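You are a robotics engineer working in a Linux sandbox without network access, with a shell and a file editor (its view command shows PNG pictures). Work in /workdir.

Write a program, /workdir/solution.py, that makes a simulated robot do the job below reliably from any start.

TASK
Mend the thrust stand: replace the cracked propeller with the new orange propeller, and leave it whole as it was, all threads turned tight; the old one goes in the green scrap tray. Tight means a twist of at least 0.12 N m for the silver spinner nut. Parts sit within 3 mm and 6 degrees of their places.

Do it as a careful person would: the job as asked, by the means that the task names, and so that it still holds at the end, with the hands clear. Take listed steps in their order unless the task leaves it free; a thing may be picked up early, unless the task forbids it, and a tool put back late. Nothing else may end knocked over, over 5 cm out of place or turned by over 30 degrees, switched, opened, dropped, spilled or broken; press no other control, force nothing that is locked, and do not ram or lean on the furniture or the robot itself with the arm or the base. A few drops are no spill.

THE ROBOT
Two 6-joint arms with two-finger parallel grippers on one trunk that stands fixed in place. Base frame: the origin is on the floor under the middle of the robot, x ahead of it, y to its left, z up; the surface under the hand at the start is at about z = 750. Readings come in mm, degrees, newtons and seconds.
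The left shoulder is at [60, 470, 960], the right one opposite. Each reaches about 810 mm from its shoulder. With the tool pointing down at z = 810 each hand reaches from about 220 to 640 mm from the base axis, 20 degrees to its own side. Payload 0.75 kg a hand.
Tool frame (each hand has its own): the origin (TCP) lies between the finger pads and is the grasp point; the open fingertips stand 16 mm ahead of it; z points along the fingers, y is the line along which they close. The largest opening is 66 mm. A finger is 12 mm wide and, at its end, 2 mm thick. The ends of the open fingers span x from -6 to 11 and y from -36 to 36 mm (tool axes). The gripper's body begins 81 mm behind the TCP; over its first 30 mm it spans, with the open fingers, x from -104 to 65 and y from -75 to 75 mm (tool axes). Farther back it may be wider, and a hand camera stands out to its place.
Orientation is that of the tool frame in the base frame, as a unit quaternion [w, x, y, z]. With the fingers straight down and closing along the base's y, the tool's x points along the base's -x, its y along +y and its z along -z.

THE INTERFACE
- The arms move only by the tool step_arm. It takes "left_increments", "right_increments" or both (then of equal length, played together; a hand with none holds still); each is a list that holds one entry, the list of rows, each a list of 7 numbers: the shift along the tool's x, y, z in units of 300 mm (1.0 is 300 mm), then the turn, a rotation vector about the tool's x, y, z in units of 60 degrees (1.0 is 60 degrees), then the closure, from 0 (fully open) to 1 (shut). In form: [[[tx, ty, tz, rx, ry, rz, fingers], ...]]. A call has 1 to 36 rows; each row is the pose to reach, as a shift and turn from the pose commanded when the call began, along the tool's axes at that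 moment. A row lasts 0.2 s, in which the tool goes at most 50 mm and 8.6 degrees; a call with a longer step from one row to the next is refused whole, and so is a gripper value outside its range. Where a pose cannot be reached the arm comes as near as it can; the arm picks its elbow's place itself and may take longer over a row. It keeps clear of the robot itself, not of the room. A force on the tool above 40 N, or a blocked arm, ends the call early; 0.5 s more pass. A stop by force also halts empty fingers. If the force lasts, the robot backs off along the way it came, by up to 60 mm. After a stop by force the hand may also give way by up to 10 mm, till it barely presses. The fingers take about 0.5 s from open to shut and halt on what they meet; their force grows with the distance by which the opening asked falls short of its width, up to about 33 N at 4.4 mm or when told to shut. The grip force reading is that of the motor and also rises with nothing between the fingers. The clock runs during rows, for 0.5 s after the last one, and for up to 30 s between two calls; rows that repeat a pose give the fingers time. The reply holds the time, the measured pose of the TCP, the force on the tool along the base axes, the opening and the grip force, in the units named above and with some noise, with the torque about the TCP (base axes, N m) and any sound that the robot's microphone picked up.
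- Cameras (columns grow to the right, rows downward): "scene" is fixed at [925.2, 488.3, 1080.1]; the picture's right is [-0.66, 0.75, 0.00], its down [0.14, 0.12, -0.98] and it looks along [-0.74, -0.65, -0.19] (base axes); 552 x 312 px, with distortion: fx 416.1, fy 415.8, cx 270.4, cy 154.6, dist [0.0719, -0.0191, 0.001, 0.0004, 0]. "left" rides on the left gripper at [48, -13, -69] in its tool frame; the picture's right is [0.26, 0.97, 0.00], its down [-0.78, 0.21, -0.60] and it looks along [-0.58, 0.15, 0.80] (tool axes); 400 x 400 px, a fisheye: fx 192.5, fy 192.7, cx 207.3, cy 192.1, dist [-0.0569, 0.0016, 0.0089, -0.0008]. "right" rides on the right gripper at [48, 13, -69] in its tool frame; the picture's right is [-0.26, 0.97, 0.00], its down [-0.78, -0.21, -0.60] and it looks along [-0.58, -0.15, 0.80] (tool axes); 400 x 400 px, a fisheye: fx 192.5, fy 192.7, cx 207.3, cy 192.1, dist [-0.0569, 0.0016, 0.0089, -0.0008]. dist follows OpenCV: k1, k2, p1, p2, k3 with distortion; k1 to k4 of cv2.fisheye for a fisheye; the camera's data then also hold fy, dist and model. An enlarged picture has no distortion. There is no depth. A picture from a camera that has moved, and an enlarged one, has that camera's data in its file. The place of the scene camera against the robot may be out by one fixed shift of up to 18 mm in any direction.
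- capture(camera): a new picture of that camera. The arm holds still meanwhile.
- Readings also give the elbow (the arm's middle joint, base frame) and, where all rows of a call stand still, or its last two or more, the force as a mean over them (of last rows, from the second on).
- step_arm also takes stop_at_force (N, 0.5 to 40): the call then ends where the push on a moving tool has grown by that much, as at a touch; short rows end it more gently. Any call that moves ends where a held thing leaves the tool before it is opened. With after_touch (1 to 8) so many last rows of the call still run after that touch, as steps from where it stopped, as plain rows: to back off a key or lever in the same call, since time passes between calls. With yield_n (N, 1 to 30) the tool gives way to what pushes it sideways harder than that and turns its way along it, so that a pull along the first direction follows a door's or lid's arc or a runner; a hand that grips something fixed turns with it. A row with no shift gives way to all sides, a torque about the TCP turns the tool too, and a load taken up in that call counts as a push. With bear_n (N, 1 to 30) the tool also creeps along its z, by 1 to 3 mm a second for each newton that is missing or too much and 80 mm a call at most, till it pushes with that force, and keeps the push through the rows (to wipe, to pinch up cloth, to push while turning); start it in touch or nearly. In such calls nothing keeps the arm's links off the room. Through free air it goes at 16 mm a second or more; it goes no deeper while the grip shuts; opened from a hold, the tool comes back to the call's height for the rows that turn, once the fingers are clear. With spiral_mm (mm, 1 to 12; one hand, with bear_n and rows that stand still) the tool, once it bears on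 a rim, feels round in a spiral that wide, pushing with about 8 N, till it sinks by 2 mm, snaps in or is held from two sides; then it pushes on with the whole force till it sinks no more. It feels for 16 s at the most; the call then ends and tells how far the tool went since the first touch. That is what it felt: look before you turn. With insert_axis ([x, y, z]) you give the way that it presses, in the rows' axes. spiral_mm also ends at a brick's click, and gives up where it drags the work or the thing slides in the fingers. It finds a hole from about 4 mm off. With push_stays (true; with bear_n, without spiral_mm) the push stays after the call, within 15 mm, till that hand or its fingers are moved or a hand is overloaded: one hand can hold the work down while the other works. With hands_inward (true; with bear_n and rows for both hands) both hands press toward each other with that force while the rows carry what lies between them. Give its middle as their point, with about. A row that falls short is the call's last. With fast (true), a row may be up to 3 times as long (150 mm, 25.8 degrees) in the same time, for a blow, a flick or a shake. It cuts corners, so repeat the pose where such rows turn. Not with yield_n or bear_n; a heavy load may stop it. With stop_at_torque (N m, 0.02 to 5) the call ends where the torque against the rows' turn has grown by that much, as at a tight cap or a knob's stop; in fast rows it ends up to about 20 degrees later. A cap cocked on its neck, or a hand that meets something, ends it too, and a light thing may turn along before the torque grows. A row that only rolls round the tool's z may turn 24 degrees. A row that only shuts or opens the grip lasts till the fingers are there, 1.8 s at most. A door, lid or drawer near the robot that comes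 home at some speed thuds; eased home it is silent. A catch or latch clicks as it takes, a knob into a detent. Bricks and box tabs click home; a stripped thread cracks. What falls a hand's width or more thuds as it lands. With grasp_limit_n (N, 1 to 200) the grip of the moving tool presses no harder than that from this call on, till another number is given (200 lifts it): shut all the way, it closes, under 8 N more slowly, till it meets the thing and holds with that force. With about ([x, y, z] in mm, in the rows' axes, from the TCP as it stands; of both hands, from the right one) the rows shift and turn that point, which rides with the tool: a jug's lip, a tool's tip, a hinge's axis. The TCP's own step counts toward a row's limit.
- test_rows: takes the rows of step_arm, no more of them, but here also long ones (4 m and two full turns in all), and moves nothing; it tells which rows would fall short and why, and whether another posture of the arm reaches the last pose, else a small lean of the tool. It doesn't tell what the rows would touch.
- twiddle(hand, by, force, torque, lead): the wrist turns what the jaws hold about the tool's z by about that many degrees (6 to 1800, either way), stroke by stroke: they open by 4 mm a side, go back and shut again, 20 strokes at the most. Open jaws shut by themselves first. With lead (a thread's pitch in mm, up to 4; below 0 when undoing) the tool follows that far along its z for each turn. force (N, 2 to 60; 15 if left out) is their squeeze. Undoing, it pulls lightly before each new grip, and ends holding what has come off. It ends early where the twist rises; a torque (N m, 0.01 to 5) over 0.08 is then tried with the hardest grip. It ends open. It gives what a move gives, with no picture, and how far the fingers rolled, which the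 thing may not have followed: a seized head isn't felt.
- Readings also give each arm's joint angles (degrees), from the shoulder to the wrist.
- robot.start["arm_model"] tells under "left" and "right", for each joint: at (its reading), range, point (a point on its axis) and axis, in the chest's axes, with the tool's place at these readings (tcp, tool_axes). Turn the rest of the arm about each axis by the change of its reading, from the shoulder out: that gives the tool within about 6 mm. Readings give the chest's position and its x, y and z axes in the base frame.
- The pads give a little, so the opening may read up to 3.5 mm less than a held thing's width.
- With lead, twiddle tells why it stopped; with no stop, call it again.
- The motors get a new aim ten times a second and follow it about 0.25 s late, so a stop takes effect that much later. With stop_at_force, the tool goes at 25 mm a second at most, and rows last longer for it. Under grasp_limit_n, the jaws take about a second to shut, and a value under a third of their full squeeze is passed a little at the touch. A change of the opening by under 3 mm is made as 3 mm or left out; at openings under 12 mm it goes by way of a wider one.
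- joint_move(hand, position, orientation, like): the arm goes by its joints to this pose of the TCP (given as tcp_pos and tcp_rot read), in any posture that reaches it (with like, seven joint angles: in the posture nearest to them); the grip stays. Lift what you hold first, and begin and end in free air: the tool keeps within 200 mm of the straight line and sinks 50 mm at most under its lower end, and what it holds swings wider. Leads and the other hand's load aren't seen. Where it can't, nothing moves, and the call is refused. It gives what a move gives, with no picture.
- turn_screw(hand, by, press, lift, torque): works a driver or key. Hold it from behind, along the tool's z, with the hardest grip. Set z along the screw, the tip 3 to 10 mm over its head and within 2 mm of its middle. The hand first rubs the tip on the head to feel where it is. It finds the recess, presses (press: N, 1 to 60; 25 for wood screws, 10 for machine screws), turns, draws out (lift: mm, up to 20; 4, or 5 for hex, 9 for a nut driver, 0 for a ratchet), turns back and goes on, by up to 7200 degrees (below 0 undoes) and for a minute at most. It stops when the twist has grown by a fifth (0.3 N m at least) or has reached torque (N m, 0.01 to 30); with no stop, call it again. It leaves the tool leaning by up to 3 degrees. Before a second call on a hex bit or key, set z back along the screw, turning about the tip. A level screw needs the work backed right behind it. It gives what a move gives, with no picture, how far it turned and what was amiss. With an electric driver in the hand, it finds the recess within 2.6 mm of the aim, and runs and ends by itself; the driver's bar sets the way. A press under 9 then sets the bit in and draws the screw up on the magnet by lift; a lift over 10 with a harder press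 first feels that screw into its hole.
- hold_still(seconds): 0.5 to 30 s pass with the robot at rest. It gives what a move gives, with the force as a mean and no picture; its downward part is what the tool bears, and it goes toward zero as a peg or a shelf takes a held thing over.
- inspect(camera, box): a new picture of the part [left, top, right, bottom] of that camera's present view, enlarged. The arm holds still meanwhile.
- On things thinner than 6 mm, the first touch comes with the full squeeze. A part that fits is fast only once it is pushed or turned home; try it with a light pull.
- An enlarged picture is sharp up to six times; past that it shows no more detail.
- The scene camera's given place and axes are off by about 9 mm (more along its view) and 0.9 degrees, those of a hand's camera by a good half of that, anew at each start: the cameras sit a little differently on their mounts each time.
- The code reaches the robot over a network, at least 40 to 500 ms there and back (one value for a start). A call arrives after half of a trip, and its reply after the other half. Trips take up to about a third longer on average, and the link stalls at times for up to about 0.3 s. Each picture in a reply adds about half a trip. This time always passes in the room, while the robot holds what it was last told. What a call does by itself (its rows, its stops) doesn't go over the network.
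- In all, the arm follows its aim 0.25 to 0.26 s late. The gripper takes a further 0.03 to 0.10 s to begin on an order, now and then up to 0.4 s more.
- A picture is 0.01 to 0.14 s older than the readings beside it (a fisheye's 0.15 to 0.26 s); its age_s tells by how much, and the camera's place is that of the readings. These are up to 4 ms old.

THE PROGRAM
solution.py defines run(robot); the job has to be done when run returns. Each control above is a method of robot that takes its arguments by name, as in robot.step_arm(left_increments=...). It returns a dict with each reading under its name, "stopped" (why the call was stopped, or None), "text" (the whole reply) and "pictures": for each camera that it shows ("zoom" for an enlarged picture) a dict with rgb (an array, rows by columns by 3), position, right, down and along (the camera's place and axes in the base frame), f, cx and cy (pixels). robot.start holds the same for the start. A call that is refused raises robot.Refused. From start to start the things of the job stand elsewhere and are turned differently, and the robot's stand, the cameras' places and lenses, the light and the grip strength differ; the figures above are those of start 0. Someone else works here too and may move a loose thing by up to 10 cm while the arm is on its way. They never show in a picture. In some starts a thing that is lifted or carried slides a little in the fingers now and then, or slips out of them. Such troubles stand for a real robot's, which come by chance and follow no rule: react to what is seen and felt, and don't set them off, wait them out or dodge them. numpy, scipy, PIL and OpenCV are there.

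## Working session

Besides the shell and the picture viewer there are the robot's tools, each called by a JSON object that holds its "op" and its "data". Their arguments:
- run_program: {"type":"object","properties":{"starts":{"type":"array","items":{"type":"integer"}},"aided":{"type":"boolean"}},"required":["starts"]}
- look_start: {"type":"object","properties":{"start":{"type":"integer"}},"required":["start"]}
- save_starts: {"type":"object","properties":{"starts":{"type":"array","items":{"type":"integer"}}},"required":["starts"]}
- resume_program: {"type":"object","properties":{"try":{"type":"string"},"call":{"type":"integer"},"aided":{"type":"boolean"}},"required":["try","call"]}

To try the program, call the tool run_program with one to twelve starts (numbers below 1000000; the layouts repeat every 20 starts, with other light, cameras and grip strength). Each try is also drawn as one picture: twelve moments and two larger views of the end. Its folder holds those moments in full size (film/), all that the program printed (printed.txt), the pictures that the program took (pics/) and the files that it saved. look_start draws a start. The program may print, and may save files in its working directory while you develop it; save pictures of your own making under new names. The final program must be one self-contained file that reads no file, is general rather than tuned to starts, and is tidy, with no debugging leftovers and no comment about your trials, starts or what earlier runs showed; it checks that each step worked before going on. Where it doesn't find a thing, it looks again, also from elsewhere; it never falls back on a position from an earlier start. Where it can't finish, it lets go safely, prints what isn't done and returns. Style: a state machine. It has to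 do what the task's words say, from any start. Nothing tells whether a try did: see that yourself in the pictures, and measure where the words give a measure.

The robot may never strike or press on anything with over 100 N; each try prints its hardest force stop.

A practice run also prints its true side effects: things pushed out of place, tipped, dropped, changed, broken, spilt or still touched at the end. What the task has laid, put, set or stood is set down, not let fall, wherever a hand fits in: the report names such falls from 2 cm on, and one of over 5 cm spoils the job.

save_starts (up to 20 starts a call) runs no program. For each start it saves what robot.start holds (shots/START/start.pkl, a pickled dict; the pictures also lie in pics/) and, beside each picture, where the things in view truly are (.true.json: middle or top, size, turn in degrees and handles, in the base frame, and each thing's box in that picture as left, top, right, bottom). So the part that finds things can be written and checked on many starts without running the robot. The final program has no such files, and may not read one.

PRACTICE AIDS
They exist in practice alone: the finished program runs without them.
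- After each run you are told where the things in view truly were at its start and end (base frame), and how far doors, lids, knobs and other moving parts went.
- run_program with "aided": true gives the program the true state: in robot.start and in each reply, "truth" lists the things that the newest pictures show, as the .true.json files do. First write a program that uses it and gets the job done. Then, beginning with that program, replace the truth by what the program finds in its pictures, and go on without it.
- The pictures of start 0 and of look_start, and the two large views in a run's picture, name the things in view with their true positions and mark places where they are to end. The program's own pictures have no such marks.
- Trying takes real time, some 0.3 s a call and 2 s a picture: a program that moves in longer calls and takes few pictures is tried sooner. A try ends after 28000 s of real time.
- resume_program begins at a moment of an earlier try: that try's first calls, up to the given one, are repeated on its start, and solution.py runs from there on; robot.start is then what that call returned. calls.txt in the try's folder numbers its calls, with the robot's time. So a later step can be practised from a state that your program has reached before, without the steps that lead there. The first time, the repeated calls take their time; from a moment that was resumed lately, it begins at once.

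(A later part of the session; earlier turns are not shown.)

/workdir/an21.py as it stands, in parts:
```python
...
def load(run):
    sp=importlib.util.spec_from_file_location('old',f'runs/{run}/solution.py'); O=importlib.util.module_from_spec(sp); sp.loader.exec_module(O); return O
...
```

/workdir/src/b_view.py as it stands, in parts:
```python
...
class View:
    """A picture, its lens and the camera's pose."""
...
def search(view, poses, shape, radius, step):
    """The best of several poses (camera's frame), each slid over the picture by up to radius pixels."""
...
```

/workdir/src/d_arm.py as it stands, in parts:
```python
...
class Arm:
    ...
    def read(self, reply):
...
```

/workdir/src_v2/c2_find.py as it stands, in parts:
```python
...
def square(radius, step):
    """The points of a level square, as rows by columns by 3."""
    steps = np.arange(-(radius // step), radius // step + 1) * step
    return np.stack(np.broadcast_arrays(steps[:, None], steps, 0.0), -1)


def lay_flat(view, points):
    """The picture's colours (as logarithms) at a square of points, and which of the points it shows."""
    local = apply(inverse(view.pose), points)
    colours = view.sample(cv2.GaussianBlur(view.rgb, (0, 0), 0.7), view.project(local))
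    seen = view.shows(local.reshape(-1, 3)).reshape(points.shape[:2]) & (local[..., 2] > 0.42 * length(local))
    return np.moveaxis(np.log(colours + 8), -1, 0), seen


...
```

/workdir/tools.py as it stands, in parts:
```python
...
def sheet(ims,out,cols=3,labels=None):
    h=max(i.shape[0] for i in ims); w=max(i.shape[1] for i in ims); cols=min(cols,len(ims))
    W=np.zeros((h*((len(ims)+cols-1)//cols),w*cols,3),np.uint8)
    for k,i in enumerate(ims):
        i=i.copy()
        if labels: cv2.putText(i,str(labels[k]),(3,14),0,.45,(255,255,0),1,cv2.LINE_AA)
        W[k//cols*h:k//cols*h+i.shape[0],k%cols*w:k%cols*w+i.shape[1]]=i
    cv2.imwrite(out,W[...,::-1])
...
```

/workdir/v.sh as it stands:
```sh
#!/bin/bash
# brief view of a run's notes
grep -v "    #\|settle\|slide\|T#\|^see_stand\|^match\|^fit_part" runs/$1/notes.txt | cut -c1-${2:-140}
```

{"op": "run_program", "data": {"starts": [0,2,5,6,12,13], "aided": true}}

```text
start 0: the program ran to its end; ended at 714 s after 486 calls; force stops 0; side effects: none; picture: runs/020_start0/film.png
truly, at the start (base frame, mm): new orange propeller middle [374.0, 177.0, 772.0], turned -27.0 degrees; blue thrust washer middle [425.0, 30.0, 848.0], turned -90.0 degrees; silver spinner nut middle [425.0, 30.0, 867.0], turned -90.0 degrees; cracked propeller middle [425.0, 30.0, 839.0], turned -90.0 degrees; green scrap tray top [427.0, -176.0, 754.0], turned -104.0 degrees; green scrap tray middle [427.0, -176.0, 761.0], turned -104.0 degrees; roll stick middle [395.0, 402.0, 816.0], turned to -0.0 degrees (shut -25.0, open 25.0); propeller peg middle [374.0, 177.0, 763.0], turned -117.0 degrees; thrust stand middle [425.0, 30.0, 806.0], turned -90.0 degrees; transmitter power button middle [395.0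, 450.0, 792.0], slid to -0.0 (shut 0.0, open 2.0); radio transmitter middle [418.0, 450.0, 771.0], turned -90.0 degrees; throttle stick middle [383.0, 498.0, 813.0], turned to -25.0 degrees (shut -25.0, open 25.0); red propeller nut middle [686.0, -180.0, 947.0], turned -90.0 degrees; motor bell middle [686.0, -180.0, 925.0], turned to 0.0 degrees (shut 0.0, open 360.0); tare button middle [582.0, 475.0, 772.0], slid to -0.0 (shut 0.0, open 2.0)
truly, at the end (base frame, mm): new orange propeller middle [425.0, 30.0, 839.0], turned -92.0 degrees; blue thrust washer middle [309.0, -61.0, 754.0], turned -75.0 degrees; silver spinner nut middle [544.0, 143.0, 764.0], turned 88.0 degrees; cracked propeller middle [430.0, -176.0, 758.0], turned 165.0 degrees; green scrap tray top [427.0, -176.0, 754.0], turned -104.0 degrees; thrust stand middle [425.0, 30.0, 806.0], turned -90.0 degrees; roll stick middle [395.0, 402.0, 816.0], turned to -0.0 degrees (shut -25.0, open 25.0); green scrap tray middle [427.0, -176.0, 761.0], turned -104.0 degrees; radio transmitter middle [418.0, 450.0, 771.0], turned -90.0 degrees; propeller peg middle [374.0, 178.0, 763.0], turned -117.0 degrees; tare button middle [582.0, 475.0, 772.0], slid to -0.0 (shut 0.0, open 2.0); motor bell middle [686.0, -180.0, 925.0], turned to 0.0 degrees (shut 0.0, open 360.0); red propeller nut middle [686.0, -180.0, 947.0], turned -90.0 degrees; long-nose pliers middle [695.0, -205.0, 759.0], turned -85.0 degrees; bench scale middle [650.0, 520.0, 761.0], turned -90.0 degrees; pliers handle middle [712.0, -189.0, 759.0], turned to -0.0 degrees (shut 0.0, open 35.0)
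truly, parts that move: roll stick turns from -25 (shut) to 25 (open) degrees: -0 at the start, -0 to -0 on the way, -0 at the end; transmitter power button slides from 0 (shut) to 2 (open) mm: -0 at the start, -0 to -0 on the way, -0 at the end; throttle stick turns from -25 (shut) to 25 (open) degrees: -25 at the start, -25 to -25 on the way, -25 at the end; motor bell turns from 0 (shut) to 360 (open) degrees: 0 at the start, 0 to 0 on the way, 0 at the end; tare button slides from 0 (shut) to 2 (open) mm: -0 at the start, -0 to -0 on the way, -0 at the end; pliers handle turns from 0 (shut) to 35 (open) degrees: -0 at the start, -0 to -0 on the way, -0 at the end; motor bell turns from 0 (shut) to 360 (open) degrees: 0 at the start, 0 to 0 on the way, 0 at the end; motor bell turns from 0 (shut) to 360 (open) degrees: 0 at the start, 0 to 0 on the way, 0 at the end
fit_washer: the thrust washer is not to be seen
fit_washer: the thrust washer is not to be seen
fit_washer: the thrust washer is not to be seen

start 2: the program ran to its end; ended at 216 s after 129 calls; force stops 0; side effects: none; picture: runs/020_start2/film.png
truly, at the start (base frame, mm): new orange propeller middle [357.0, 156.0, 772.0], turned 25.0 degrees; blue thrust washer middle [325.0, -20.0, 848.0], turned -90.0 degrees; silver spinner nut middle [325.0, -20.0, 867.0], turned -90.0 degrees; cracked propeller middle [325.0, -20.0, 839.0], turned -90.0 degrees; green scrap tray top [363.0, -198.0, 754.0], turned -117.0 degrees; red propeller nut middle [586.0, -230.0, 947.0], turned -90.0 degrees; motor bell middle [586.0, -230.0, 925.0], turned to 0.0 degrees (shut 0.0, open 360.0); propeller peg middle [357.0, 156.0, 763.0], turned -65.0 degrees; green scrap tray middle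 [363.0, -198.0, 761.0], turned -117.0 degrees; roll stick middle [295.0, 352.0, 816.0], turned to -0.0 degrees (shut -25.0, open 25.0); thrust stand middle [325.0, -20.0, 806.0], turned -90.0 degrees; transmitter power button middle [295.0, 400.0, 792.0], slid to -0.0 (shut 0.0, open 2.0); radio transmitter middle [318.0, 400.0, 771.0], turned -90.0 degrees; long-nose pliers middle [595.0, -255.0, 759.0], turned -85.0 degrees; throttle stick middle [283.0, 448.0, 813.0], turned to -25.0 degrees (shut -25.0, open 25.0); pliers handle middle [612.0, -239.0, 759.0], turned to -0.0 degrees (shut 0.0, open 35.0)
truly, at the end (base frame, mm): new orange propeller middle [357.0, 156.0, 772.0], turned 25.0 degrees; blue thrust washer middle [325.0, -20.0, 848.0], turned -90.0 degrees; silver spinner nut middle [325.0, -20.0, 867.0], turned -90.0 degrees; cracked propeller middle [325.0, -20.0, 839.0], turned -90.0 degrees; green scrap tray top [363.0, -198.0, 754.0], turned -117.0 degrees; thrust stand middle [325.0, -20.0, 806.0], turned -90.0 degrees; propeller peg middle [357.0, 156.0, 763.0], turned -65.0 degrees; green scrap tray middle [363.0, -198.0, 761.0], turned -117.0 degrees; red propeller nut middle [586.0, -230.0, 947.0], turned -90.0 degrees; motor bell middle [586.0, -230.0, 925.0], turned to 0.0 degrees (shut 0.0, open 360.0); red propeller nut middle [586.0, -570.0, 947.0], turned -90.0 degrees; motor bell middle [586.0, -570.0, 925.0], turned to 0.0 degrees (shut 0.0, open 360.0); spare radio receiver middle [570.0, -544.0, 763.0], turned -63.0 degrees; long-nose pliers middle [595.0, -255.0, 759.0], turned -85.0 degrees; roll stick middle [295.0, 352.0, 816.0], turned to -0.0 degrees (shut -25.0, open 25.0); voltage checker middle [660.0, 101.0, 756.0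], turned -10.0 degrees
truly, parts that move: motor bell turns from 0 (shut) to 360 (open) degrees: 0 at the start, 0 to 0 on the way, 0 at the end; roll stick turns from -25 (shut) to 25 (open) degrees: -0 at the start, -0 to -0 on the way, -0 at the end; transmitter power button slides from 0 (shut) to 2 (open) mm: -0 at the start, -0 to -0 on the way, -0 at the end; throttle stick turns from -25 (shut) to 25 (open) degrees: -25 at the start, -25 to -25 on the way, -25 at the end; pliers handle turns from 0 (shut) to 35 (open) degrees: -0 at the start, -0 to -0 on the way, -0 at the end; arming switch turns from -25 (shut) to 25 (open) degrees: -25 at the start, -25 to -25 on the way, -25 at the end; tare button slides from 0 (shut) to 2 (open) mm: -0 at the start, -0 to -0 on the way, -0 at the end; scale pan slides from -1 (shut) to 4 (open) mm: 0.1 at the start, 0.1 to 0.1 on the way, 0.1 at the end
survey: the stand is not to be seen
survey: the stand is not to be seen
survey: the stand is not to be seen

start 5: the program ran to its end; ended at 389 s after 250 calls; force stops 0; side effects: ts old is still touched; picture: runs/020_start5/film.png
truly, at the start (base frame, mm): new orange propeller middle [421.0, 149.0, 772.0], turned -7.0 degrees; blue thrust washer middle [375.0, -20.0, 848.0], turned -90.0 degrees; silver spinner nut middle [375.0, -20.0, 867.0], turned -90.0 degrees; cracked propeller middle [375.0, -20.0, 839.0], turned -90.0 degrees; green scrap tray top [373.0, -212.0, 754.0], turned -93.0 degrees; green scrap tray middle [373.0, -212.0, 761.0], turned -93.0 degrees; thrust stand middle [375.0, -20.0, 806.0], turned -90.0 degrees; propeller peg middle [421.0, 149.0, 763.0], turned -97.0 degrees; red propeller nut middle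 [636.0, -230.0, 947.0], turned -90.0 degrees; motor bell middle [636.0, -230.0, 925.0], turned to 0.0 degrees (shut 0.0, open 360.0); roll stick middle [345.0, 352.0, 816.0], turned to -0.0 degrees (shut -25.0, open 25.0); transmitter power button middle [345.0, 400.0, 792.0], slid to -0.0 (shut 0.0, open 2.0); radio transmitter middle [368.0, 400.0, 771.0], turned -90.0 degrees; long-nose pliers middle [645.0, -255.0, 759.0], turned -85.0 degrees; throttle stick middle [333.0, 448.0, 813.0], turned to -25.0 degrees (shut -25.0, open 25.0); pliers handle middle [662.0, -239.0, 759.0], turned to -0.0 degrees (shut 0.0, open 35.0)
truly, at the end (base frame, mm): new orange propeller middle [421.0, 149.0, 772.0], turned -7.0 degrees; blue thrust washer middle [266.0, 77.0, 754.0], turned -105.0 degrees; silver spinner nut middle [511.0, -111.0, 764.0], turned 109.0 degrees; cracked propeller middle [355.0, -209.0, 902.0], turned 176.0 degrees; green scrap tray top [373.0, -211.0, 754.0], turned -93.0 degrees; green scrap tray middle [373.0, -211.0, 761.0], turned -93.0 degrees; roll stick middle [345.0, 352.0, 816.0], turned to -0.0 degrees (shut -25.0, open 25.0); throttle stick middle [333.0, 448.0, 813.0], turned to -25.0 degrees (shut -25.0, open 25.0); transmitter power button middle [345.0, 400.0, 792.0], slid to -0.0 (shut 0.0, open 2.0); radio transmitter middle [368.0, 400.0, 771.0], turned -90.0 degrees; arming switch middle [400.0, 468.0, 806.0], turned to -25.0 degrees (shut -25.0, open 25.0); thrust stand middle [375.0, -20.0, 806.0], turned -90.0 degrees; motor bell middle [636.0, -230.0, 925.0], turned to 0.0 degrees (shut 0.0, open 360.0); red propeller nut middle [636.0, -230.0, 947.0], turned -90.0 degrees; tare button middle [532.0, 425.0, 772.0], slid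 to -0.0 (shut 0.0, open 2.0); long-nose pliers middle [645.0, -255.0, 759.0], turned -85.0 degrees
truly, parts that move: motor bell turns from 0 (shut) to 360 (open) degrees: 0 at the start, 0 to 0 on the way, 0 at the end; roll stick turns from -25 (shut) to 25 (open) degrees: -0 at the start, -0 to -0 on the way, -0 at the end; transmitter power button slides from 0 (shut) to 2 (open) mm: -0 at the start, -0 to -0 on the way, -0 at the end; throttle stick turns from -25 (shut) to 25 (open) degrees: -25 at the start, -25 to -25 on the way, -25 at the end; pliers handle turns from 0 (shut) to 35 (open) degrees: -0 at the start, -0 to -0 on the way, -0 at the end; motor bell turns from 0 (shut) to 360 (open) degrees: 0 at the start, 0 to 0 on the way, 0 at the end; motor bell turns from 0 (shut) to 360 (open) degrees: 0 at the start, 0 to 0 on the way, 0 at the end; arming switch turns from -25 (shut) to 25 (open) degrees: -25 at the start, -25 to -25 on the way, -25 at the end
survey: the stand is not to be seen
scrap: the cracked propeller does not come down on the tray
recover: there is no room for the cracked propeller

start 6: the program ran to its end; ended at 150 s after 83 calls; force stops 0; side effects: none; picture: runs/020_start6/film.png
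truly, at the start (base frame, mm): new orange propeller middle [380.0, 261.0, 772.0], turned -14.0 degrees; blue thrust washer middle [325.0, 80.0, 848.0], turned -90.0 degrees; silver spinner nut middle [325.0, 80.0, 867.0], turned -90.0 degrees; cracked propeller middle [325.0, 80.0, 839.0], turned -90.0 degrees; green scrap tray top [341.0, -158.0, 754.0], turned -66.0 degrees; red propeller nut middle [586.0, -130.0, 947.0], turned -90.0 degrees; motor bell middle [586.0, -130.0, 925.0], turned to 0.0 degrees (shut 0.0, open 360.0); green scrap tray middle [341.0, -158.0, 761.0], turned -66.0 degrees; propeller peg middle [380.0, 261.0, 763.0], turned -104.0 degrees; thrust stand middle [325.0, 80.0, 806.0], turned -90.0 degrees; roll stick middle [295.0, 452.0, 816.0], turned to -0.0 degrees (shut -25.0, open 25.0); transmitter power button middle [295.0, 500.0, 792.0], slid to -0.0 (shut 0.0, open 2.0); long-nose pliers middle [595.0, -155.0, 759.0], turned -85.0 degrees; radio transmitter middle [318.0, 500.0, 771.0], turned -90.0 degrees; pliers handle middle [612.0, -139.0, 759.0], turned to -0.0 degrees (shut 0.0, open 35.0); throttle stick middle [283.0, 548.0, 813.0], turned to -25.0 degrees (shut -25.0, open 25.0)
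truly, at the end (base frame, mm): new orange propeller middle [380.0, 261.0, 772.0], turned -14.0 degrees; blue thrust washer middle [325.0, 80.0, 848.0], turned -90.0 degrees; silver spinner nut middle [325.0, 80.0, 867.0], turned -90.0 degrees; cracked propeller middle [325.0, 80.0, 839.0], turned -90.0 degrees; green scrap tray top [341.0, -158.0, 754.0], turned -66.0 degrees; thrust stand middle [325.0, 80.0, 806.0], turned -90.0 degrees; red propeller nut middle [586.0, -470.0, 947.0], turned -90.0 degrees; motor bell middle [586.0, -470.0, 925.0], turned to 0.0 degrees (shut 0.0, open 360.0); propeller peg middle [380.0, 261.0, 763.0], turned -104.0 degrees; green scrap tray middle [341.0, -158.0, 761.0], turned -66.0 degrees; red propeller nut middle [586.0, -130.0, 947.0], turned -90.0 degrees; motor bell middle [586.0, -130.0, 925.0], turned to 0.0 degrees (shut 0.0, open 360.0); spare radio receiver middle [570.0, -444.0, 763.0], turned -63.0 degrees; five-wire signal lead middle [557.0, -506.0, 757.0], turned -90.0 degrees; long-nose pliers middle [595.0, -155.0, 759.0], turned -85.0 degrees; red battery lead middle [667.0, -287.0, 785.0]
truly, parts that move: motor bell turns from 0 (shut) to 360 (open) degrees: 0 at the start, 0 to 0 on the way, 0 at the end; roll stick turns from -25 (shut) to 25 (open) degrees: -0 at the start, -0 to -0 on the way, -0 at the end; transmitter power button slides from 0 (shut) to 2 (open) mm: -0 at the start, -0 to -0 on the way, -0 at the end; pliers handle turns from 0 (shut) to 35 (open) degrees: -0 at the start, -0 to -0 on the way, -0 at the end; throttle stick turns from -25 (shut) to 25 (open) degrees: -25 at the start, -25 to -25 on the way, -25 at the end; motor bell turns from 0 (shut) to 360 (open) degrees: 0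 at the start, 0 to 0 on the way, 0 at the end; motor bell turns from 0 (shut) to 360 (open) degrees: 0 at the start, 0 to 0 on the way, 0 at the end; arming switch turns from -25 (shut) to 25 (open) degrees: -25 at the start, -25 to -25 on the way, -25 at the end
survey: the stand is not to be seen
survey: the stand is not to be seen
survey: the stand is not to be seen

start 12: the program ran to its end; ended at 413 s after 288 calls; force stops 0; side effects: quadcopter was pushed out of place; picture: runs/020_start12/film.png
truly, at the start (base frame, mm): new orange propeller middle [379.0, 113.0, 772.0], turned -13.0 degrees; blue thrust washer middle [425.0, -70.0, 848.0], turned -90.0 degrees; silver spinner nut middle [425.0, -70.0, 867.0], turned -90.0 degrees; cracked propeller middle [425.0, -70.0, 839.0], turned -90.0 degrees; green scrap tray top [384.0, -209.0, 754.0], turned -90.0 degrees; propeller peg middle [379.0, 113.0, 763.0], turned -103.0 degrees; red propeller nut middle [686.0, -280.0, 947.0], turned -90.0 degrees; motor bell middle [686.0, -280.0, 925.0], turned to 0.0 degrees (shut 0.0, open 360.0); roll stick middle [395.0, 302.0, 816.0], turned to -0.0 degrees (shut -25.0, open 25.0); green scrap tray middle [384.0, -209.0, 761.0], turned -90.0 degrees; thrust stand middle [425.0, -70.0, 806.0], turned -90.0 degrees; transmitter power button middle [395.0, 350.0, 792.0], slid to -0.0 (shut 0.0, open 2.0); radio transmitter middle [418.0, 350.0, 771.0], turned -90.0 degrees; throttle stick middle [383.0, 398.0, 813.0], turned to -25.0 degrees (shut -25.0, open 25.0); long-nose pliers middle [695.0, -305.0, 759.0], turned -85.0 degrees; pliers handle middle [712.0, -289.0, 759.0], turned to -0.0 degrees (shut 0.0, open 35.0)
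truly, at the end (base frame, mm): new orange propeller middle [379.0, 113.0, 772.0], turned -13.0 degrees; blue thrust washer middle [328.0, 62.0, 754.0], turned -105.0 degrees; silver spinner nut middle [549.0, -198.0, 764.0], turned 85.0 degrees; cracked propeller middle [380.0, -208.0, 758.0], turned -178.0 degrees; green scrap tray top [384.0, -209.0, 754.0], turned -90.0 degrees; motor bell middle [779.0, -271.0, 925.0], turned to -0.0 degrees (shut 0.0, open 360.0); pliers handle middle [713.0, -290.0, 759.0], turned to -0.0 degrees (shut 0.0, open 35.0); black power lead middle [851.0, -362.0, 781.0]; long-nose pliers middle [697.0, -306.0, 759.0], turned -84.0 degrees; red power lead middle [855.0, -366.0, 781.0]; blue spudger middle [753.0, -244.0, 757.0], turned -106.0 degrees; quadcopter's amber plug middle [836.0, -385.0, 767.0], turned -42.0 degrees; flight battery's amber socket middle [827.0, -395.0, 766.0], turned -42.0 degrees; black battery lead middle [820.0, -437.0, 783.0]; red battery lead middle [821.0, -441.0, 785.0]; black propeller middle [891.0, -304.0, 761.0], turned 16.0 degrees
truly, parts that move: motor bell turns from 0 (shut) to 360 (open) degrees: 0 at the start, 0 to 0 on the way, -0 at the end; roll stick turns from -25 (shut) to 25 (open) degrees: -0 at the start, -0 to -0 on the way, -0 at the end; transmitter power button slides from 0 (shut) to 2 (open) mm: -0 at the start, -0 to -0 on the way, -0 at the end; throttle stick turns from -25 (shut) to 25 (open) degrees: -25 at the start, -25 to -25 on the way, -25 at the end; pliers handle turns from 0 (shut) to 35 (open) degrees: -0 at the start, -0 to -0 on the way, -0 at the end; arming switch turns from -25 (shut) to 25 (open) degrees: -25 at the start, -25 to -25 on the way,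 -25 at the end; tare button slides from 0 (shut) to 2 (open) mm: -0 at the start, -0 to -0 on the way, -0 at the end; scale power button slides from 0 (shut) to 2 (open) mm: -0 at the start, -0 to -0 on the way, -0 at the end
fit_propeller: no hand can move the new propeller
fit_propeller: no hand can move the new propeller
fit_propeller: no hand can move the new propeller

start 13: the program ran to its end; ended at 145 s after 89 calls; force stops 0; side effects: none; picture: runs/020_start13/film.png
truly, at the start (base frame, mm): new orange propeller middle [494.0, 318.0, 772.0], turned 20.0 degrees; blue thrust washer middle [425.0, 130.0, 848.0], turned -90.0 degrees; silver spinner nut middle [425.0, 130.0, 867.0], turned -90.0 degrees; cracked propeller middle [425.0, 130.0, 839.0], turned -90.0 degrees; green scrap tray top [472.0, -34.0, 754.0], turned -102.0 degrees; green scrap tray middle [472.0, -34.0, 761.0], turned -102.0 degrees; thrust stand middle [425.0, 130.0, 806.0], turned -90.0 degrees; red propeller nut middle [686.0, -79.0, 947.0], turned -90.0 degrees; motor bell middle [686.0, -79.0, 925.0], turned to 0.0 degrees (shut 0.0, open 360.0); roll stick middle [395.0, 502.0, 816.0], turned to -0.0 degrees (shut -25.0, open 25.0); propeller peg middle [494.0, 318.0, 763.0], turned -70.0 degrees; long-nose pliers middle [695.0, -105.0, 759.0], turned -85.0 degrees; transmitter power button middle [395.0, 550.0, 792.0], slid to -0.0 (shut 0.0, open 2.0); radio transmitter middle [417.0, 550.0, 771.0], turned -90.0 degrees; pliers handle middle [712.0, -89.0, 759.0], turned to -0.0 degrees (shut 0.0, open 35.0); throttle stick middle [383.0, 598.0, 813.0], turned to -25.0 degrees (shut -25.0, open 25.0)
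truly, at the end (base frame, mm): new orange propeller middle [494.0, 318.0, 772.0], turned 20.0 degrees; blue thrust washer middle [425.0, 130.0, 848.0], turned -90.0 degrees; silver spinner nut middle [425.0, 130.0, 867.0], turned -90.0 degrees; cracked propeller middle [425.0, 130.0, 839.0], turned -90.0 degrees; green scrap tray top [472.0, -34.0, 754.0], turned -102.0 degrees; thrust stand middle [425.0, 130.0, 806.0], turned -90.0 degrees; green scrap tray middle [472.0, -34.0, 761.0], turned -102.0 degrees; red propeller nut middle [686.0, -79.0, 947.0], turned -90.0 degrees; motor bell middle [686.0, -79.0, 925.0], turned to 0.0 degrees (shut 0.0, open 360.0); propeller peg middle [494.0, 318.0, 763.0], turned -70.0 degrees; red propeller nut middle [686.0, -420.0, 947.0], turned -90.0 degrees; motor bell middle [686.0, -420.0, 925.0], turned to 0.0 degrees (shut 0.0, open 360.0); long-nose pliers middle [695.0, -105.0, 759.0], turned -85.0 degrees; five-wire signal lead middle [657.0, -456.0, 757.0], turned -90.0 degrees; pliers handle middle [712.0, -89.0, 759.0], turned to -0.0 degrees (shut 0.0, open 35.0); spare radio receiver middle [670.0, -394.0, 763.0], turned -63.0 degrees
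truly, parts that move: motor bell turns from 0 (shut) to 360 (open) degrees: 0 at the start, 0 to 0 on the way, 0 at the end; roll stick turns from -25 (shut) to 25 (open) degrees: -0 at the start, -0 to -0 on the way, -0 at the end; transmitter power button slides from 0 (shut) to 2 (open) mm: -0 at the start, -0 to -0 on the way, -0 at the end; pliers handle turns from 0 (shut) to 35 (open) degrees: -0 at the start, -0 to -0 on the way, -0 at the end; throttle stick turns from -25 (shut) to 25 (open) degrees: -25 at the start, -25 to -25 on the way, -25 at the end; motor bell turns from 0 (shut) to 360 (open) degrees: 0 at the start, 0 to 0 on the way, 0 at the end; motor bell turns from 0 (shut) to 360 (open) degrees: 0 at the start, 0 to 0 on the way, 0 at the end; tare button slides from 0 (shut) to 2 (open) mm: -0 at the start, -0 to -0 on the way, -0 at the end
survey: the stand is not to be seen
survey: the stand is not to be seen
survey: the stand is not to be seen
```

```bash
cd /workdir && for s in 2 6 13 5; do echo "== $s"; grep -v "    #\|T#" runs/020_start$s/notes.txt | cut -c1-130 | sed -n '2,/MISHAP/p' | head -24; done
```

```text
== 2
calibrate left 1.00 69 [  6.28  -3.6  -12.11  -0.44   0.01  -0.24]
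calibrate right 0.99 71 [ 0.91 -1.59  3.87 -0.13  0.27  0.29]
match propeller [340. -48. 835.   0.   0. -87.] 0.59
match stand None 0.10
match propeller [ 643. -174.  835.    0.    0.    6.] 0.43
match stand None 0.10
match propeller [361. 135. 835.   0.   0.  24.] 0.66
match stand None 0.10
match propeller [319. -51. 835.   0.   0. -90.] 0.60
match stand None 0.10
match propeller [334. -21. 835.   0.   0. -87.] 0.56
match stand [340. -39. 750.   0.   0.  -3.] 0.14
match propeller [ 334. -117.  835.    0.    0.   84.] 0.33
match stand None 0.10
match propeller [340. -39. 835.   0.   0. -87.] 0.64
match stand [343. -36. 750.   0.   0.   3.] 0.11
match propeller [ 643. -174.  835.    0.    0.    3.] 0.42
match stand None 0.10
match propeller [334. -30. 835.   0.   0. -87.] 0.61
match stand [340. -33. 750.   0.   0.   3.] 0.13
see_stand right True 0.93 149 tilt [-4.51 -2.77] z 746.74 moved [-6.24 10.3  -0.2 ]
see_stand right False 0.88 140 tilt [ 1.26 -0.54] z 748.80 moved [-0.56 -1.39  0.06]
BLADES [  0.     0.    85.     0.     0.   -89.85]
match stand None 0.10
== 6
calibrate left 1.00 72 [ 4.51  1.87  5.76 -0.1  -0.13  0.46]
calibrate right 1.00 71 [ 5.53  2.43 -5.38 -0.25 -0.05 -0.01]
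match propeller [331.  81. 835.   0.   0.  87.] 0.59
match stand None 0.10
match propeller [667. -78. 835.   0.   0.  -3.] 0.58
match stand None 0.10
match propeller [388. 246. 835.   0.   0. -15.] 0.69
match stand None 0.10
match propeller [328.  87. 835.   0.   0.  87.] 0.58
match stand None 0.10
match propeller [328.  81. 835.   0.   0.  87.] 0.36
match stand [322.  84. 750.   0.   0.   3.] 0.19
match propeller [325.   9. 835.   0.   0.  87.] 0.35
match stand [319.  33. 750.   0.   0.  69.] 0.10
match propeller [331.  96. 835.   0.   0.  87.] 0.69
match stand None 0.10
match propeller [376. 237. 835.   0.   0. -15.] 0.64
match stand None 0.10
match propeller [673. -69. 835.   0.   0.   0.] 0.53
match stand None 0.10
match propeller None 0.25
match propeller [334.  90. 835.   0.   0.  87.] 0.66
match stand None 0.10
match propeller [373. 213. 835.   0.   0.   0.] 0.37
== 13
calibrate left 1.00 72 [ 3.55 -2.02 -7.03 -0.21 -0.17 -0.27]
calibrate right 1.00 72 [-3.97 -5.56  0.13 -0.22 -0.23 -0.  ]
match propeller [415. 132. 835.   0.   0. -87.] 0.70
match stand [412. 138. 750.   0.   0.   3.] 0.13
match propeller [424.  48. 835.   0.   0. -81.] 0.37
match stand None 0.10
match propeller [421. 141. 835.   0.   0. -87.] 0.68
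match stand None 0.10
match propeller [454. 291. 835.   0.   0.  24.] 0.64
match stand None 0.10
match propeller [421. 138. 835.   0.   0. -87.] 0.70
match stand None 0.10
match propeller [454. 288. 835.   0.   0.  24.] 0.66
match stand None 0.10
match propeller [694. -54. 835.   0.   0.   9.] 0.39
match stand None 0.10
match propeller None 0.25
match propeller [418. 120. 835.   0.   0. -87.] 0.44
match stand None 0.10
match propeller [697.  -9. 835.   0.   0.   6.] 0.42
match stand None 0.10
match propeller [412. 144. 835.   0.   0. -87.] 0.69
match stand [406. 153. 750.   0.   0.  12.] 0.24
match propeller [421.  54. 835.   0.   0. -81.] 0.35
== 5
calibrate left 1.00 72 [ 1.8  -1.7  -0.73  0.05  0.    0.18]
calibrate right 0.99 67 [ 11.37   1.79 -13.02   0.01  -0.28  -0.01]
match propeller [367. -27. 835.   0.   0. -90.] 0.66
match stand [361. -24. 750.   0.   0.   0.] 0.13
match propeller [388. 129. 835.   0.   0.  -9.] 0.60
match stand None 0.10
match propeller [376. -15. 835.   0.   0. -87.] 0.67
match stand None 0.10
match stand None 0.10
match stand None 0.10
MISHAP survey the stand is not to be seen
```

```bash
cd /workdir && python3 - <<'EOF'
from tools import *
ims=[];lab=[]
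for s in (2,6,13,5,0,12):
    st,calls=pickle.load(open(f'runs/020_start{s}/log.pkl','rb'))
    c=[(i,k['camera'],rep) for i,(n,k,rep) in enumerate(calls) if n=='capture']
    for i,cam,rep in c[:2]:
        ims.append(np.asarray(rep['pictures'][cam]['rgb'],np.uint8)); lab.append(f'{s} #{i+1} {cam}')
sheet(ims,'tmp/a.png',4,lab)
EOF
```

```text
(no output)
```

View /workdir/tmp/a.png

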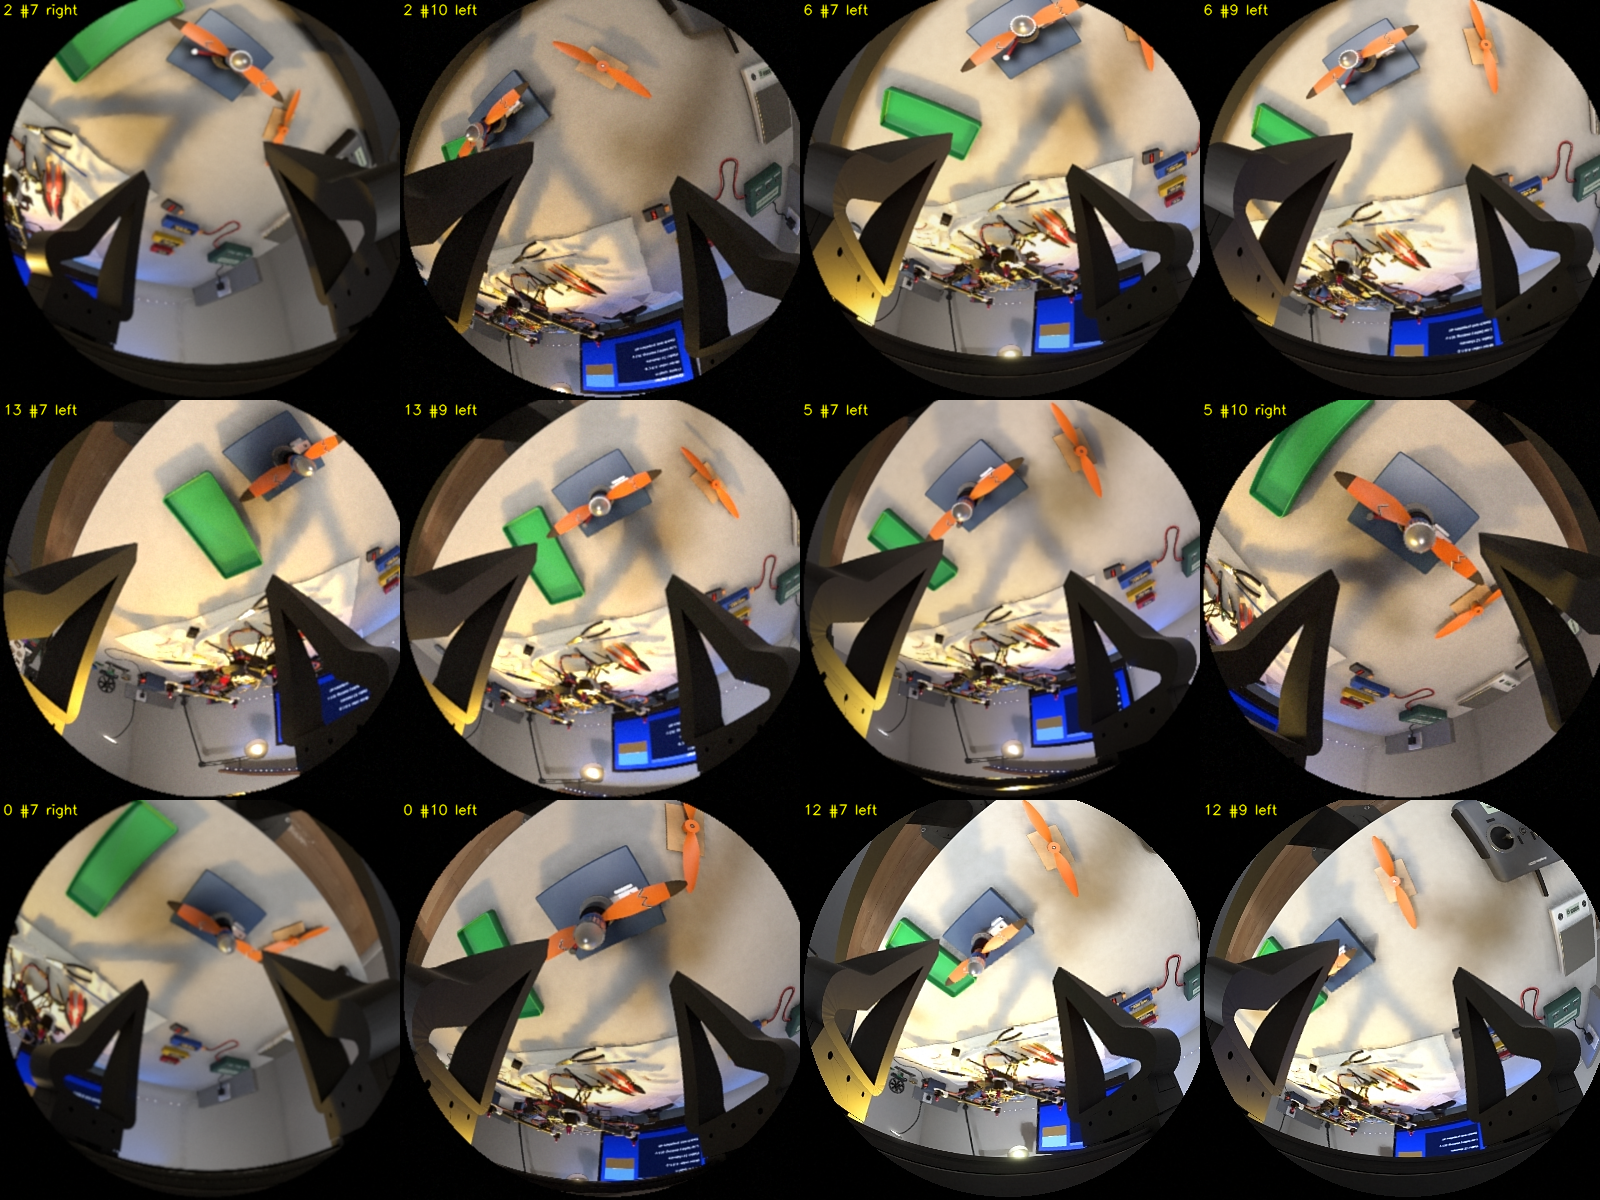

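```bash
cd /workdir && cat > an22.py <<'EOF'
from tools import *
import json
def truth(rep,name):
    for t in rep.get('truth') or []:
        if t['name']==name and 'centre' in t: return t
for run in sorted(glob.glob('runs/020_*'))+['runs/019_start7']:
    st,calls=pickle.load(open(run+'/log.pkl','rb')); s=truth(st,'thrust stand')['centre']
    seen_cam=set()
    for n,k,rep in calls:
        if n!='capture' or k['camera'] in seen_cam: continue
        v=View(rep['pictures'][k['camera']])
        P=np.array([s[0],s[1],769.])+square(200,3.); col,seen=lay_flat(v,P)
        inner=(np.abs(P[...,0]-s[0])<45)&(np.abs(P[...,1]-s[1])<55)&seen
        if inner.sum()<900: continue
        seen_cam.add(k['camera'])
        c=np.moveaxis(col,0,-1); lum=c.mean(-1); bright=seen&(lum>np.percentile(lum[seen],50))
        b=np.median(c[bright],0); r=c[inner]-b
        o=r[:,0]-r[:,2]<0.1
        print(run[5:],k['camera'],'bench',b,'b-r %.2f'%(b[2]-b[0]),'plate rel b-r',np.percentile(r[o,2]-r[o,0],[15,50,85]),'b-g',np.percentile(r[o,2]-r[o,1],[15,50,85]),'lum',np.percentile(r[o].mean(1),[15,50,85]),'%.2f'%o.mean())
EOF
python3 an22.py
```

```text
020_start0 right bench [5.22 5.15 5.04] b-r -0.18 plate rel b-r [0.15 0.49 0.59] b-g [0.12 0.3  0.35] lum [-1.06 -0.78 -0.53] 0.77
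020_start0 left bench [5.25 5.16 5.08] b-r -0.17 plate rel b-r [0.09 0.41 0.46] b-g [0.08 0.25 0.28] lum [-0.85 -0.49 -0.31] 0.77
020_start12 left bench [5.51 5.48 5.41] b-r -0.10 plate rel b-r [0.12 0.46 0.5 ] b-g [0.1  0.28 0.31] lum [-0.74 -0.58 -0.48] 0.74
020_start12 right bench [5.31 5.21 5.1 ] b-r -0.21 plate rel b-r [0.11 0.42 0.5 ] b-g [0.09 0.25 0.31] lum [-1.32 -0.75 -0.51] 0.75
020_start13 left bench [5.46 5.36 5.21] b-r -0.26 plate rel b-r [0.03 0.33 0.5 ] b-g [0.06 0.22 0.32] lum [-1.41 -1.08 -0.62] 0.71
020_start13 right bench [5.15 5.13 5.04] b-r -0.11 plate rel b-r [-0.09  0.38  0.63] b-g [-0.03  0.26  0.39] lum [-1.7  -1.13 -0.74] 0.43
020_start2 right bench [5.27 5.17 5.03] b-r -0.23 plate rel b-r [0.11 0.34 0.45] b-g [0.09 0.2  0.27] lum [-0.85 -0.37 -0.16] 0.72
020_start2 left bench [5.17 5.05 4.92] b-r -0.26 plate rel b-r [0.13 0.38 0.46] b-g [0.07 0.21 0.28] lum [-1.1  -0.66 -0.38] 0.68
020_start5 left bench [5.36 5.27 5.15] b-r -0.22 plate rel b-r [0.11 0.39 0.49] b-g [0.1  0.26 0.31] lum [-0.87 -0.62 -0.39] 0.77
020_start5 right bench [5.31 5.18 5.05] b-r -0.25 plate rel b-r [0.09 0.36 0.47] b-g [0.07 0.22 0.29] lum [-1.07 -0.48 -0.21] 0.73
020_start6 left bench [5.44 5.32 5.16] b-r -0.27 plate rel b-r [0.05 0.35 0.4 ] b-g [0.06 0.22 0.26] lum [-0.83 -0.19 -0.09] 0.74
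020_start6 right bench [5.41 5.33 5.19] b-r -0.22 plate rel b-r [-0.05  0.37  0.51] b-g [-0.03  0.23  0.32] lum [-1.36 -0.93 -0.58] 0.65
019_start7 right bench [5.35 5.26 5.23] b-r -0.13 plate rel b-r [0.16 0.49 0.59] b-g [0.1  0.28 0.33] lum [-0.97 -0.62 -0.34] 0.74
019_start7 left bench [5.31 5.25 5.24] b-r -0.07 plate rel b-r [0.14 0.42 0.45] b-g [0.07 0.22 0.24] lum [-0.44 -0.31 -0.21] 0.77
```

```bash
cd /workdir && ./v.sh 020_start0 | head -60; echo; ./v.sh 020_start5 | sed -n '/== unscrew/,$p' | grep -v TURN; grep -v "    #\|settle" runs/020_start5/notes.txt | sed -n '/IN TRAY/q;/TAKEN cracked/,/MISHAP/p' | cut -c1-130
```

```text
===== survey
calibrate left 0.93 67 [ 3.07  2.38 -1.79  0.01  0.1   0.17]
calibrate right 0.96 69 [-5.33 -4.44  1.43 -0.04  0.04 -0.16]
BLADES [ 0.    0.   85.    0.    0.   89.55]
===== unscrew
TURN -329.57 -328.97 torque 0.12 [-4.6  5.5  0. ] 21.10 103.73
TURN -329.95 -329.35 torque 0.12 [-0.9  0.6 -0.1] 22.30 104.46
TURN -329.61 -329.21 torque 0.12 [ 4.2 -5.1  0.7] 22.80 105.19
TURN -329.79 -329.29 torque 0.09 [  9.  -11.3   3.5] 21.10 105.93
TURN -329.71 -329.03 torque 0.10 [ 6.  -7.6  1.2] 21.30 106.66
TURN -329.52 -329.22 torque 0.11 [-5.9  6.2 -0.5] 21.10 107.39
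TURN -329.59 -328.81 torque 0.08 [ 6.6 -7.4  1. ] 22.60 108.00
TURN -126.11 -125.72 torque 0.07 [ 7.6 -9.6  0.7] 22.60 108.00
===== park_nut
PLAN spinner nut left cost 41.86 lean 0.00 bearing 180.00
held [ 0.64  0.14 19.51] slid [-0.06 -0.47  0.4   0.07  0.75  0.  ]
TAKEN spinner nut [  0.17  -0.18 108.22]
clutter 0.03 [117.16 113.68   0.  ]
held [ 0.56  0.19 19.48] slid [ 0.02 -0.43  0.43  0.11  0.49  0.  ]
===== park_washer
PLAN thrust washer left cost 55.28 lean 5.00 bearing 90.00
held [ 2.79  0.12 17.99] slid [-0.54  0.28  0.27  0.41 -0.28  0.  ]
TAKEN thrust washer [-0.16  0.43 94.7 ]
clutter 0.12 [-114.55  -88.9     0.  ]
held [ 2.77  0.12 18.  ] slid [-0.54  0.26  0.27  0.28 -0.25  0.  ]
===== scrap
PLAN cracked propeller right cost 100.69 lean 15.00 bearing 180.00
held [ 4.44 -0.1  18.22] slid [ 0.06 -0.49  2.61 -0.21 -0.01  1.11]
TAKEN cracked propeller [-0.23 -0.45 87.41]
held [ 4.44 -0.04 18.46] slid [ 0.12 -0.43  2.38  0.44 -0.61  4.45]
IN TRAY [ 6.17 -2.55  4.    0.    0.   -0.58]
===== fit_propeller
PLAN new propeller left cost 84.76 lean 0.00 bearing 180.00
held [ 2.72  0.1  17.06] slid [-0.33  0.09  0.85 -0.33  0.49 -0.14]
TAKEN new propeller 
held [ 2.74  0.1  17.38] slid [-0.36  0.1   0.53 -0.16  0.51 -5.95]
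held [ 2.77  0.09 17.34] slid [-0.38  0.08  0.57 -0.24  0.57 -6.5 ]
PECK new propeller [0. 0.] reached [ -0.41   0.5  103.03] [ -0.15   1.11 -91.09]
SEAT 85.00 [  0.33  -0.43  85.61  -0.22   0.7  -91.47]
ON SHAFT new propeller [  0.12   0.03  85.25   0.12   0.05 -92.35]
===== fit_washer
MISHAP fit_washer the thrust washer is not to be seen
===== recover
===== fit_washer
MISHAP fit_washer the thrust washer is not to be seen
===== recover
===== fit_washer
MISHAP fit_washer the thrust washer is not to be seen

===== unscrew
===== park_nut
PLAN spinner nut right cost 34.36 lean 0.00 bearing -90.00
held [ 0.56 -0.01 17.95] slid [-0.38 -0.57  0.87 -0.74 -0.23 -0.  ]
TAKEN spinner nut [ -0.14  -0.49 108.76]
clutter 0.06 [134.74 -93.52   0.  ]
held [ 0.48  0.01 18.01] slid [-0.4  -0.49  0.81 -0.68 -0.1  -0.  ]
===== park_washer
PLAN thrust washer right cost 45.42 lean 0.00 bearing -90.00
held [ 2.42  0.01 17.89] slid [ 0.07  0.43  0.44 -0.24 -0.04  0.  ]
TAKEN thrust washer [ 0.03  0.58 94.41]
clutter 0.10 [-109.72   94.8     0.  ]
held [ 2.39  0.02 17.92] slid [ 0.06  0.45  0.41 -0.17 -0.01  0.  ]
===== scrap
PLAN cracked propeller right cost 76.63 lean 0.00 bearing 0.00
held [ 2.44  0.04 18.59] slid [-0.15 -0.09  0.41 -0.   -0.45  0.44]
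TAKEN cracked propeller [-0.16 -0.18 85.97]
held [ 2.42  0.04 18.51] slid [-0.17 -0.09  0.5  -0.06  0.    0.95]
MISHAP scrap the cracked propeller does not come down on the tray
===== recover
MISHAP recover there is no room for the cracked propeller
TAKEN cracked propeller [-0.16 -0.18 85.97]
    T#222 old:(375, -20, 842, -90, 0)
  slide 3.00 2.48 [-0.35 -0.65] [ 4.   6.4 -3.1]
    T#223 old:(375, -20, 844, -90, 0)
  slide 6.00 4.71 [-0.07  0.1 ] [ 0.5  0.4 -2.9]
    T#224 old:(375, -20, 847, -90, 0)
  slide 9.00 7.21 [0.04 0.18] [ 0.7  0.4 -3.1]
    T#225 old:(375, -20, 851, -90, 0)
  slide 12.00 10.79 [-0.41 -0.37] [ 0.1  0.5 -4.4]
    T#226 old:(375, -20, 854, -90, 0)
  slide 15.00 14.49 [-0.41 -0.59] [-0.2  0.4 -3.1]
    T#227 old:(375, -20, 857, -90, 0)
  slide 18.00 17.60 [-0.48 -0.33] [ 2.5  2.9 -3.2]
    T#228 old:(375, -20, 861, -90, 0)
  slide 21.00 21.00 [-0.28 -0.35] [ 2.6  2.4 -3.4]
    T#229 old:(375, -20, 863, -90, 0)
  slide 24.00 23.52 [ 0.05 -0.04] [ 0.3  0.2 -3.3]
    T#230 old:(375, -20, 866, -90, 0)
  slide 27.00 26.72 [ 0.05 -0.35] [-0.2  0.2 -4.3]
    T#231 old:(375, -20, 869, -90, 0)
  slide 30.00 29.42 [-0.04 -0.36] [ 0.9  0.3 -4.3]
    T#232 old:(375, -20, 873, -90, 0)
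  slide 33.00 32.80 [-0.29 -0.47] [ 0.4  0.8 -2.3]
    T#233 old:(375, -20, 900, -90, 0)
    T#234 old:(374, -280, 905, 177, 1)
    T#235 old:(370, -283, 863, 177, 1)
match tray [ 358.83 -201.68  750.      0.      0.      0.  ] 0.73
    T#237 old:(367, -284, 900, 177, 1)
    T#238 old:(352, -210, 897, 177, 1)
    T#239 old:(355, -207, 867, 177, 1)
    T#240 old:(355, -207, 790, 177, 1)
fit_part cracked propeller hand 1.00 53 [-0.02  0.    0.08 -0.06  0.   -0.  ]
held [ 2.42  0.04 18.51] slid [-0.17 -0.09  0.5  -0.06  0.    0.95]
    T#243 old:(352, -208, 766, 176, 5)
    T#244 old:(352, -209, 764, 176, 6)
  slide 2.50 2.10 [0.2  0.76] [-3.6 -2.1  5.6]
  slide 5.00 2.20 [-0.2   0.46] [-5.3 -4.7  7.9]
    T#246 old:(353, -208, 764, 176, 6) tray:(373, -211, 761, -93, 0)
  slide 7.50 2.32 [-0.85 -0.3 ] [-1.6 -1.9 14.7]
    T#247 old:(354, -207, 764, 176, 6)
MISHAP scrap the cracked propeller does not come down on the tray
```

```bash
cd /workdir && ./v.sh 020_start12 | grep -v TURN; python3 - <<'EOF'
import pickle
st,calls=pickle.load(open('/workdir/runs/020_start12/log.pkl','rb'))
last=None
for i,(n,k,rep) in enumerate(calls):
    for t in rep.get('truth') or []:
        if t['name']=='quadcopter' or (t['name']=='red propeller nut' and t['centre'][1]>-400 and t['centre'][0]<800):
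            key=(t['name'],tuple(t['centre']))
            if t['name']=='red propeller nut' and key!=last: print(i+1,n,key,rep['left_tcp_pos'],rep['right_tcp_pos']); last=key
EOF
```

```text
===== survey
calibrate left 0.97 70 [-1.09 -5.03  6.12  0.1  -0.3  -0.14]
calibrate right 1.00 72 [ 1.42  2.87  0.65 -0.39 -0.24 -0.06]
BLADES [ 0.    0.   85.    0.    0.   89.79]
===== unscrew
===== park_nut
PLAN spinner nut right cost 34.10 lean 0.00 bearing -90.00
held [-1.39  0.17 17.72] slid [ 0.16  0.3   0.57 -0.79  0.19  0.  ]
TAKEN spinner nut [  0.1    0.13 108.56]
clutter 0.04 [ 125.16 -129.85    0.  ]
held [-1.36  0.14 17.8 ] slid [ 0.19  0.27  0.5  -0.94  0.21  0.  ]
===== park_washer
PLAN thrust washer right cost 42.08 lean 5.00 bearing -90.00
held [ 2.62 -0.11 17.11] slid [-0.27  0.16  0.66 -0.16 -0.64  0.  ]
TAKEN thrust washer [-0.42  0.43 94.76]
clutter 0.15 [-100.5   128.64    0.  ]
held [ 2.65 -0.07 17.03] slid [-0.31  0.12  0.74 -0.15 -0.38  0.  ]
===== scrap
PLAN cracked propeller right cost 77.08 lean 0.00 bearing 180.00
held [ 2.31 -0.04 17.14] slid [ 0.43  0.18  0.11 -0.21  0.12  1.32]
TAKEN cracked propeller [-0.05  0.61 85.55]
held [ 2.21  0.02 17.25] slid [ 0.53  0.25 -0.    0.09 -0.24  4.54]
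IN TRAY [-0.18 -0.11  4.    0.    0.    2.71]
===== fit_propeller
MISHAP fit_propeller no hand can move the new propeller
===== recover
===== fit_propeller
MISHAP fit_propeller no hand can move the new propeller
===== recover
===== fit_propeller
MISHAP fit_propeller no hand can move the new propeller
1 step_arm ('red propeller nut', (686.0, -280.0, 947.0)) [337.3, 104.3, 996.8] [439.5, -291.2, 1019.7]
32 step_arm ('red propeller nut', (726.0, -294.0, 947.0)) [299.8, 383.8, 977.8] [698.2, -296.9, 913.9]
248 step_arm ('red propeller nut', (743.0, -288.0, 948.0)) [299.1, 385.0, 978.5] [710.9, -276.5, 909.6]
249 step_arm ('red propeller nut', (745.0, -287.0, 947.0)) [299.1, 385.0, 978.5] [723.5, -304.4, 887.3]
252 step_arm ('red propeller nut', (779.0, -271.0, 947.0)) [299.1, 385.0, 978.5] [763.7, -325.3, 921.7]
```

```bash
cd /workdir && python3 - <<'EOF'
from tools import *
ims=[];lab=[]
def cap(run,lo,hi,m=3):
    st,calls=pickle.load(open(f'runs/{run}/log.pkl','rb'))
    c=[(i,k['camera'],rep) for i,(n,k,rep) in enumerate(calls) if n=='capture' and lo<=i+1<=hi]
    for i,cam,rep in c[:m]:
        ims.append(np.asarray(rep['pictures'][cam]['rgb'],np.uint8)); lab.append(f'{run[4:]} #{i+1} {cam}')
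cap('020_start5',233,238,1)
import re
def after(run,key):
    L=open(f'runs/{run}/notes.txt').read().split('\n'); i=[j for j,l in enumerate(L) if key in l][0]
    return int(re.search(r'#(\d+)',[l for l in L[i:] if '#' in l][0]).group(1))
a=after('020_start0','= fit_washer'); cap('020_start0',a,a+20,2)
cap('020_start12',24,36,2)
a=after('019_start7','= fit_nut'); cap('019_start7',a,a+12,3)
sheet(ims,'tmp/a.png',4,lab)
EOF
```

```text
(no output)
```

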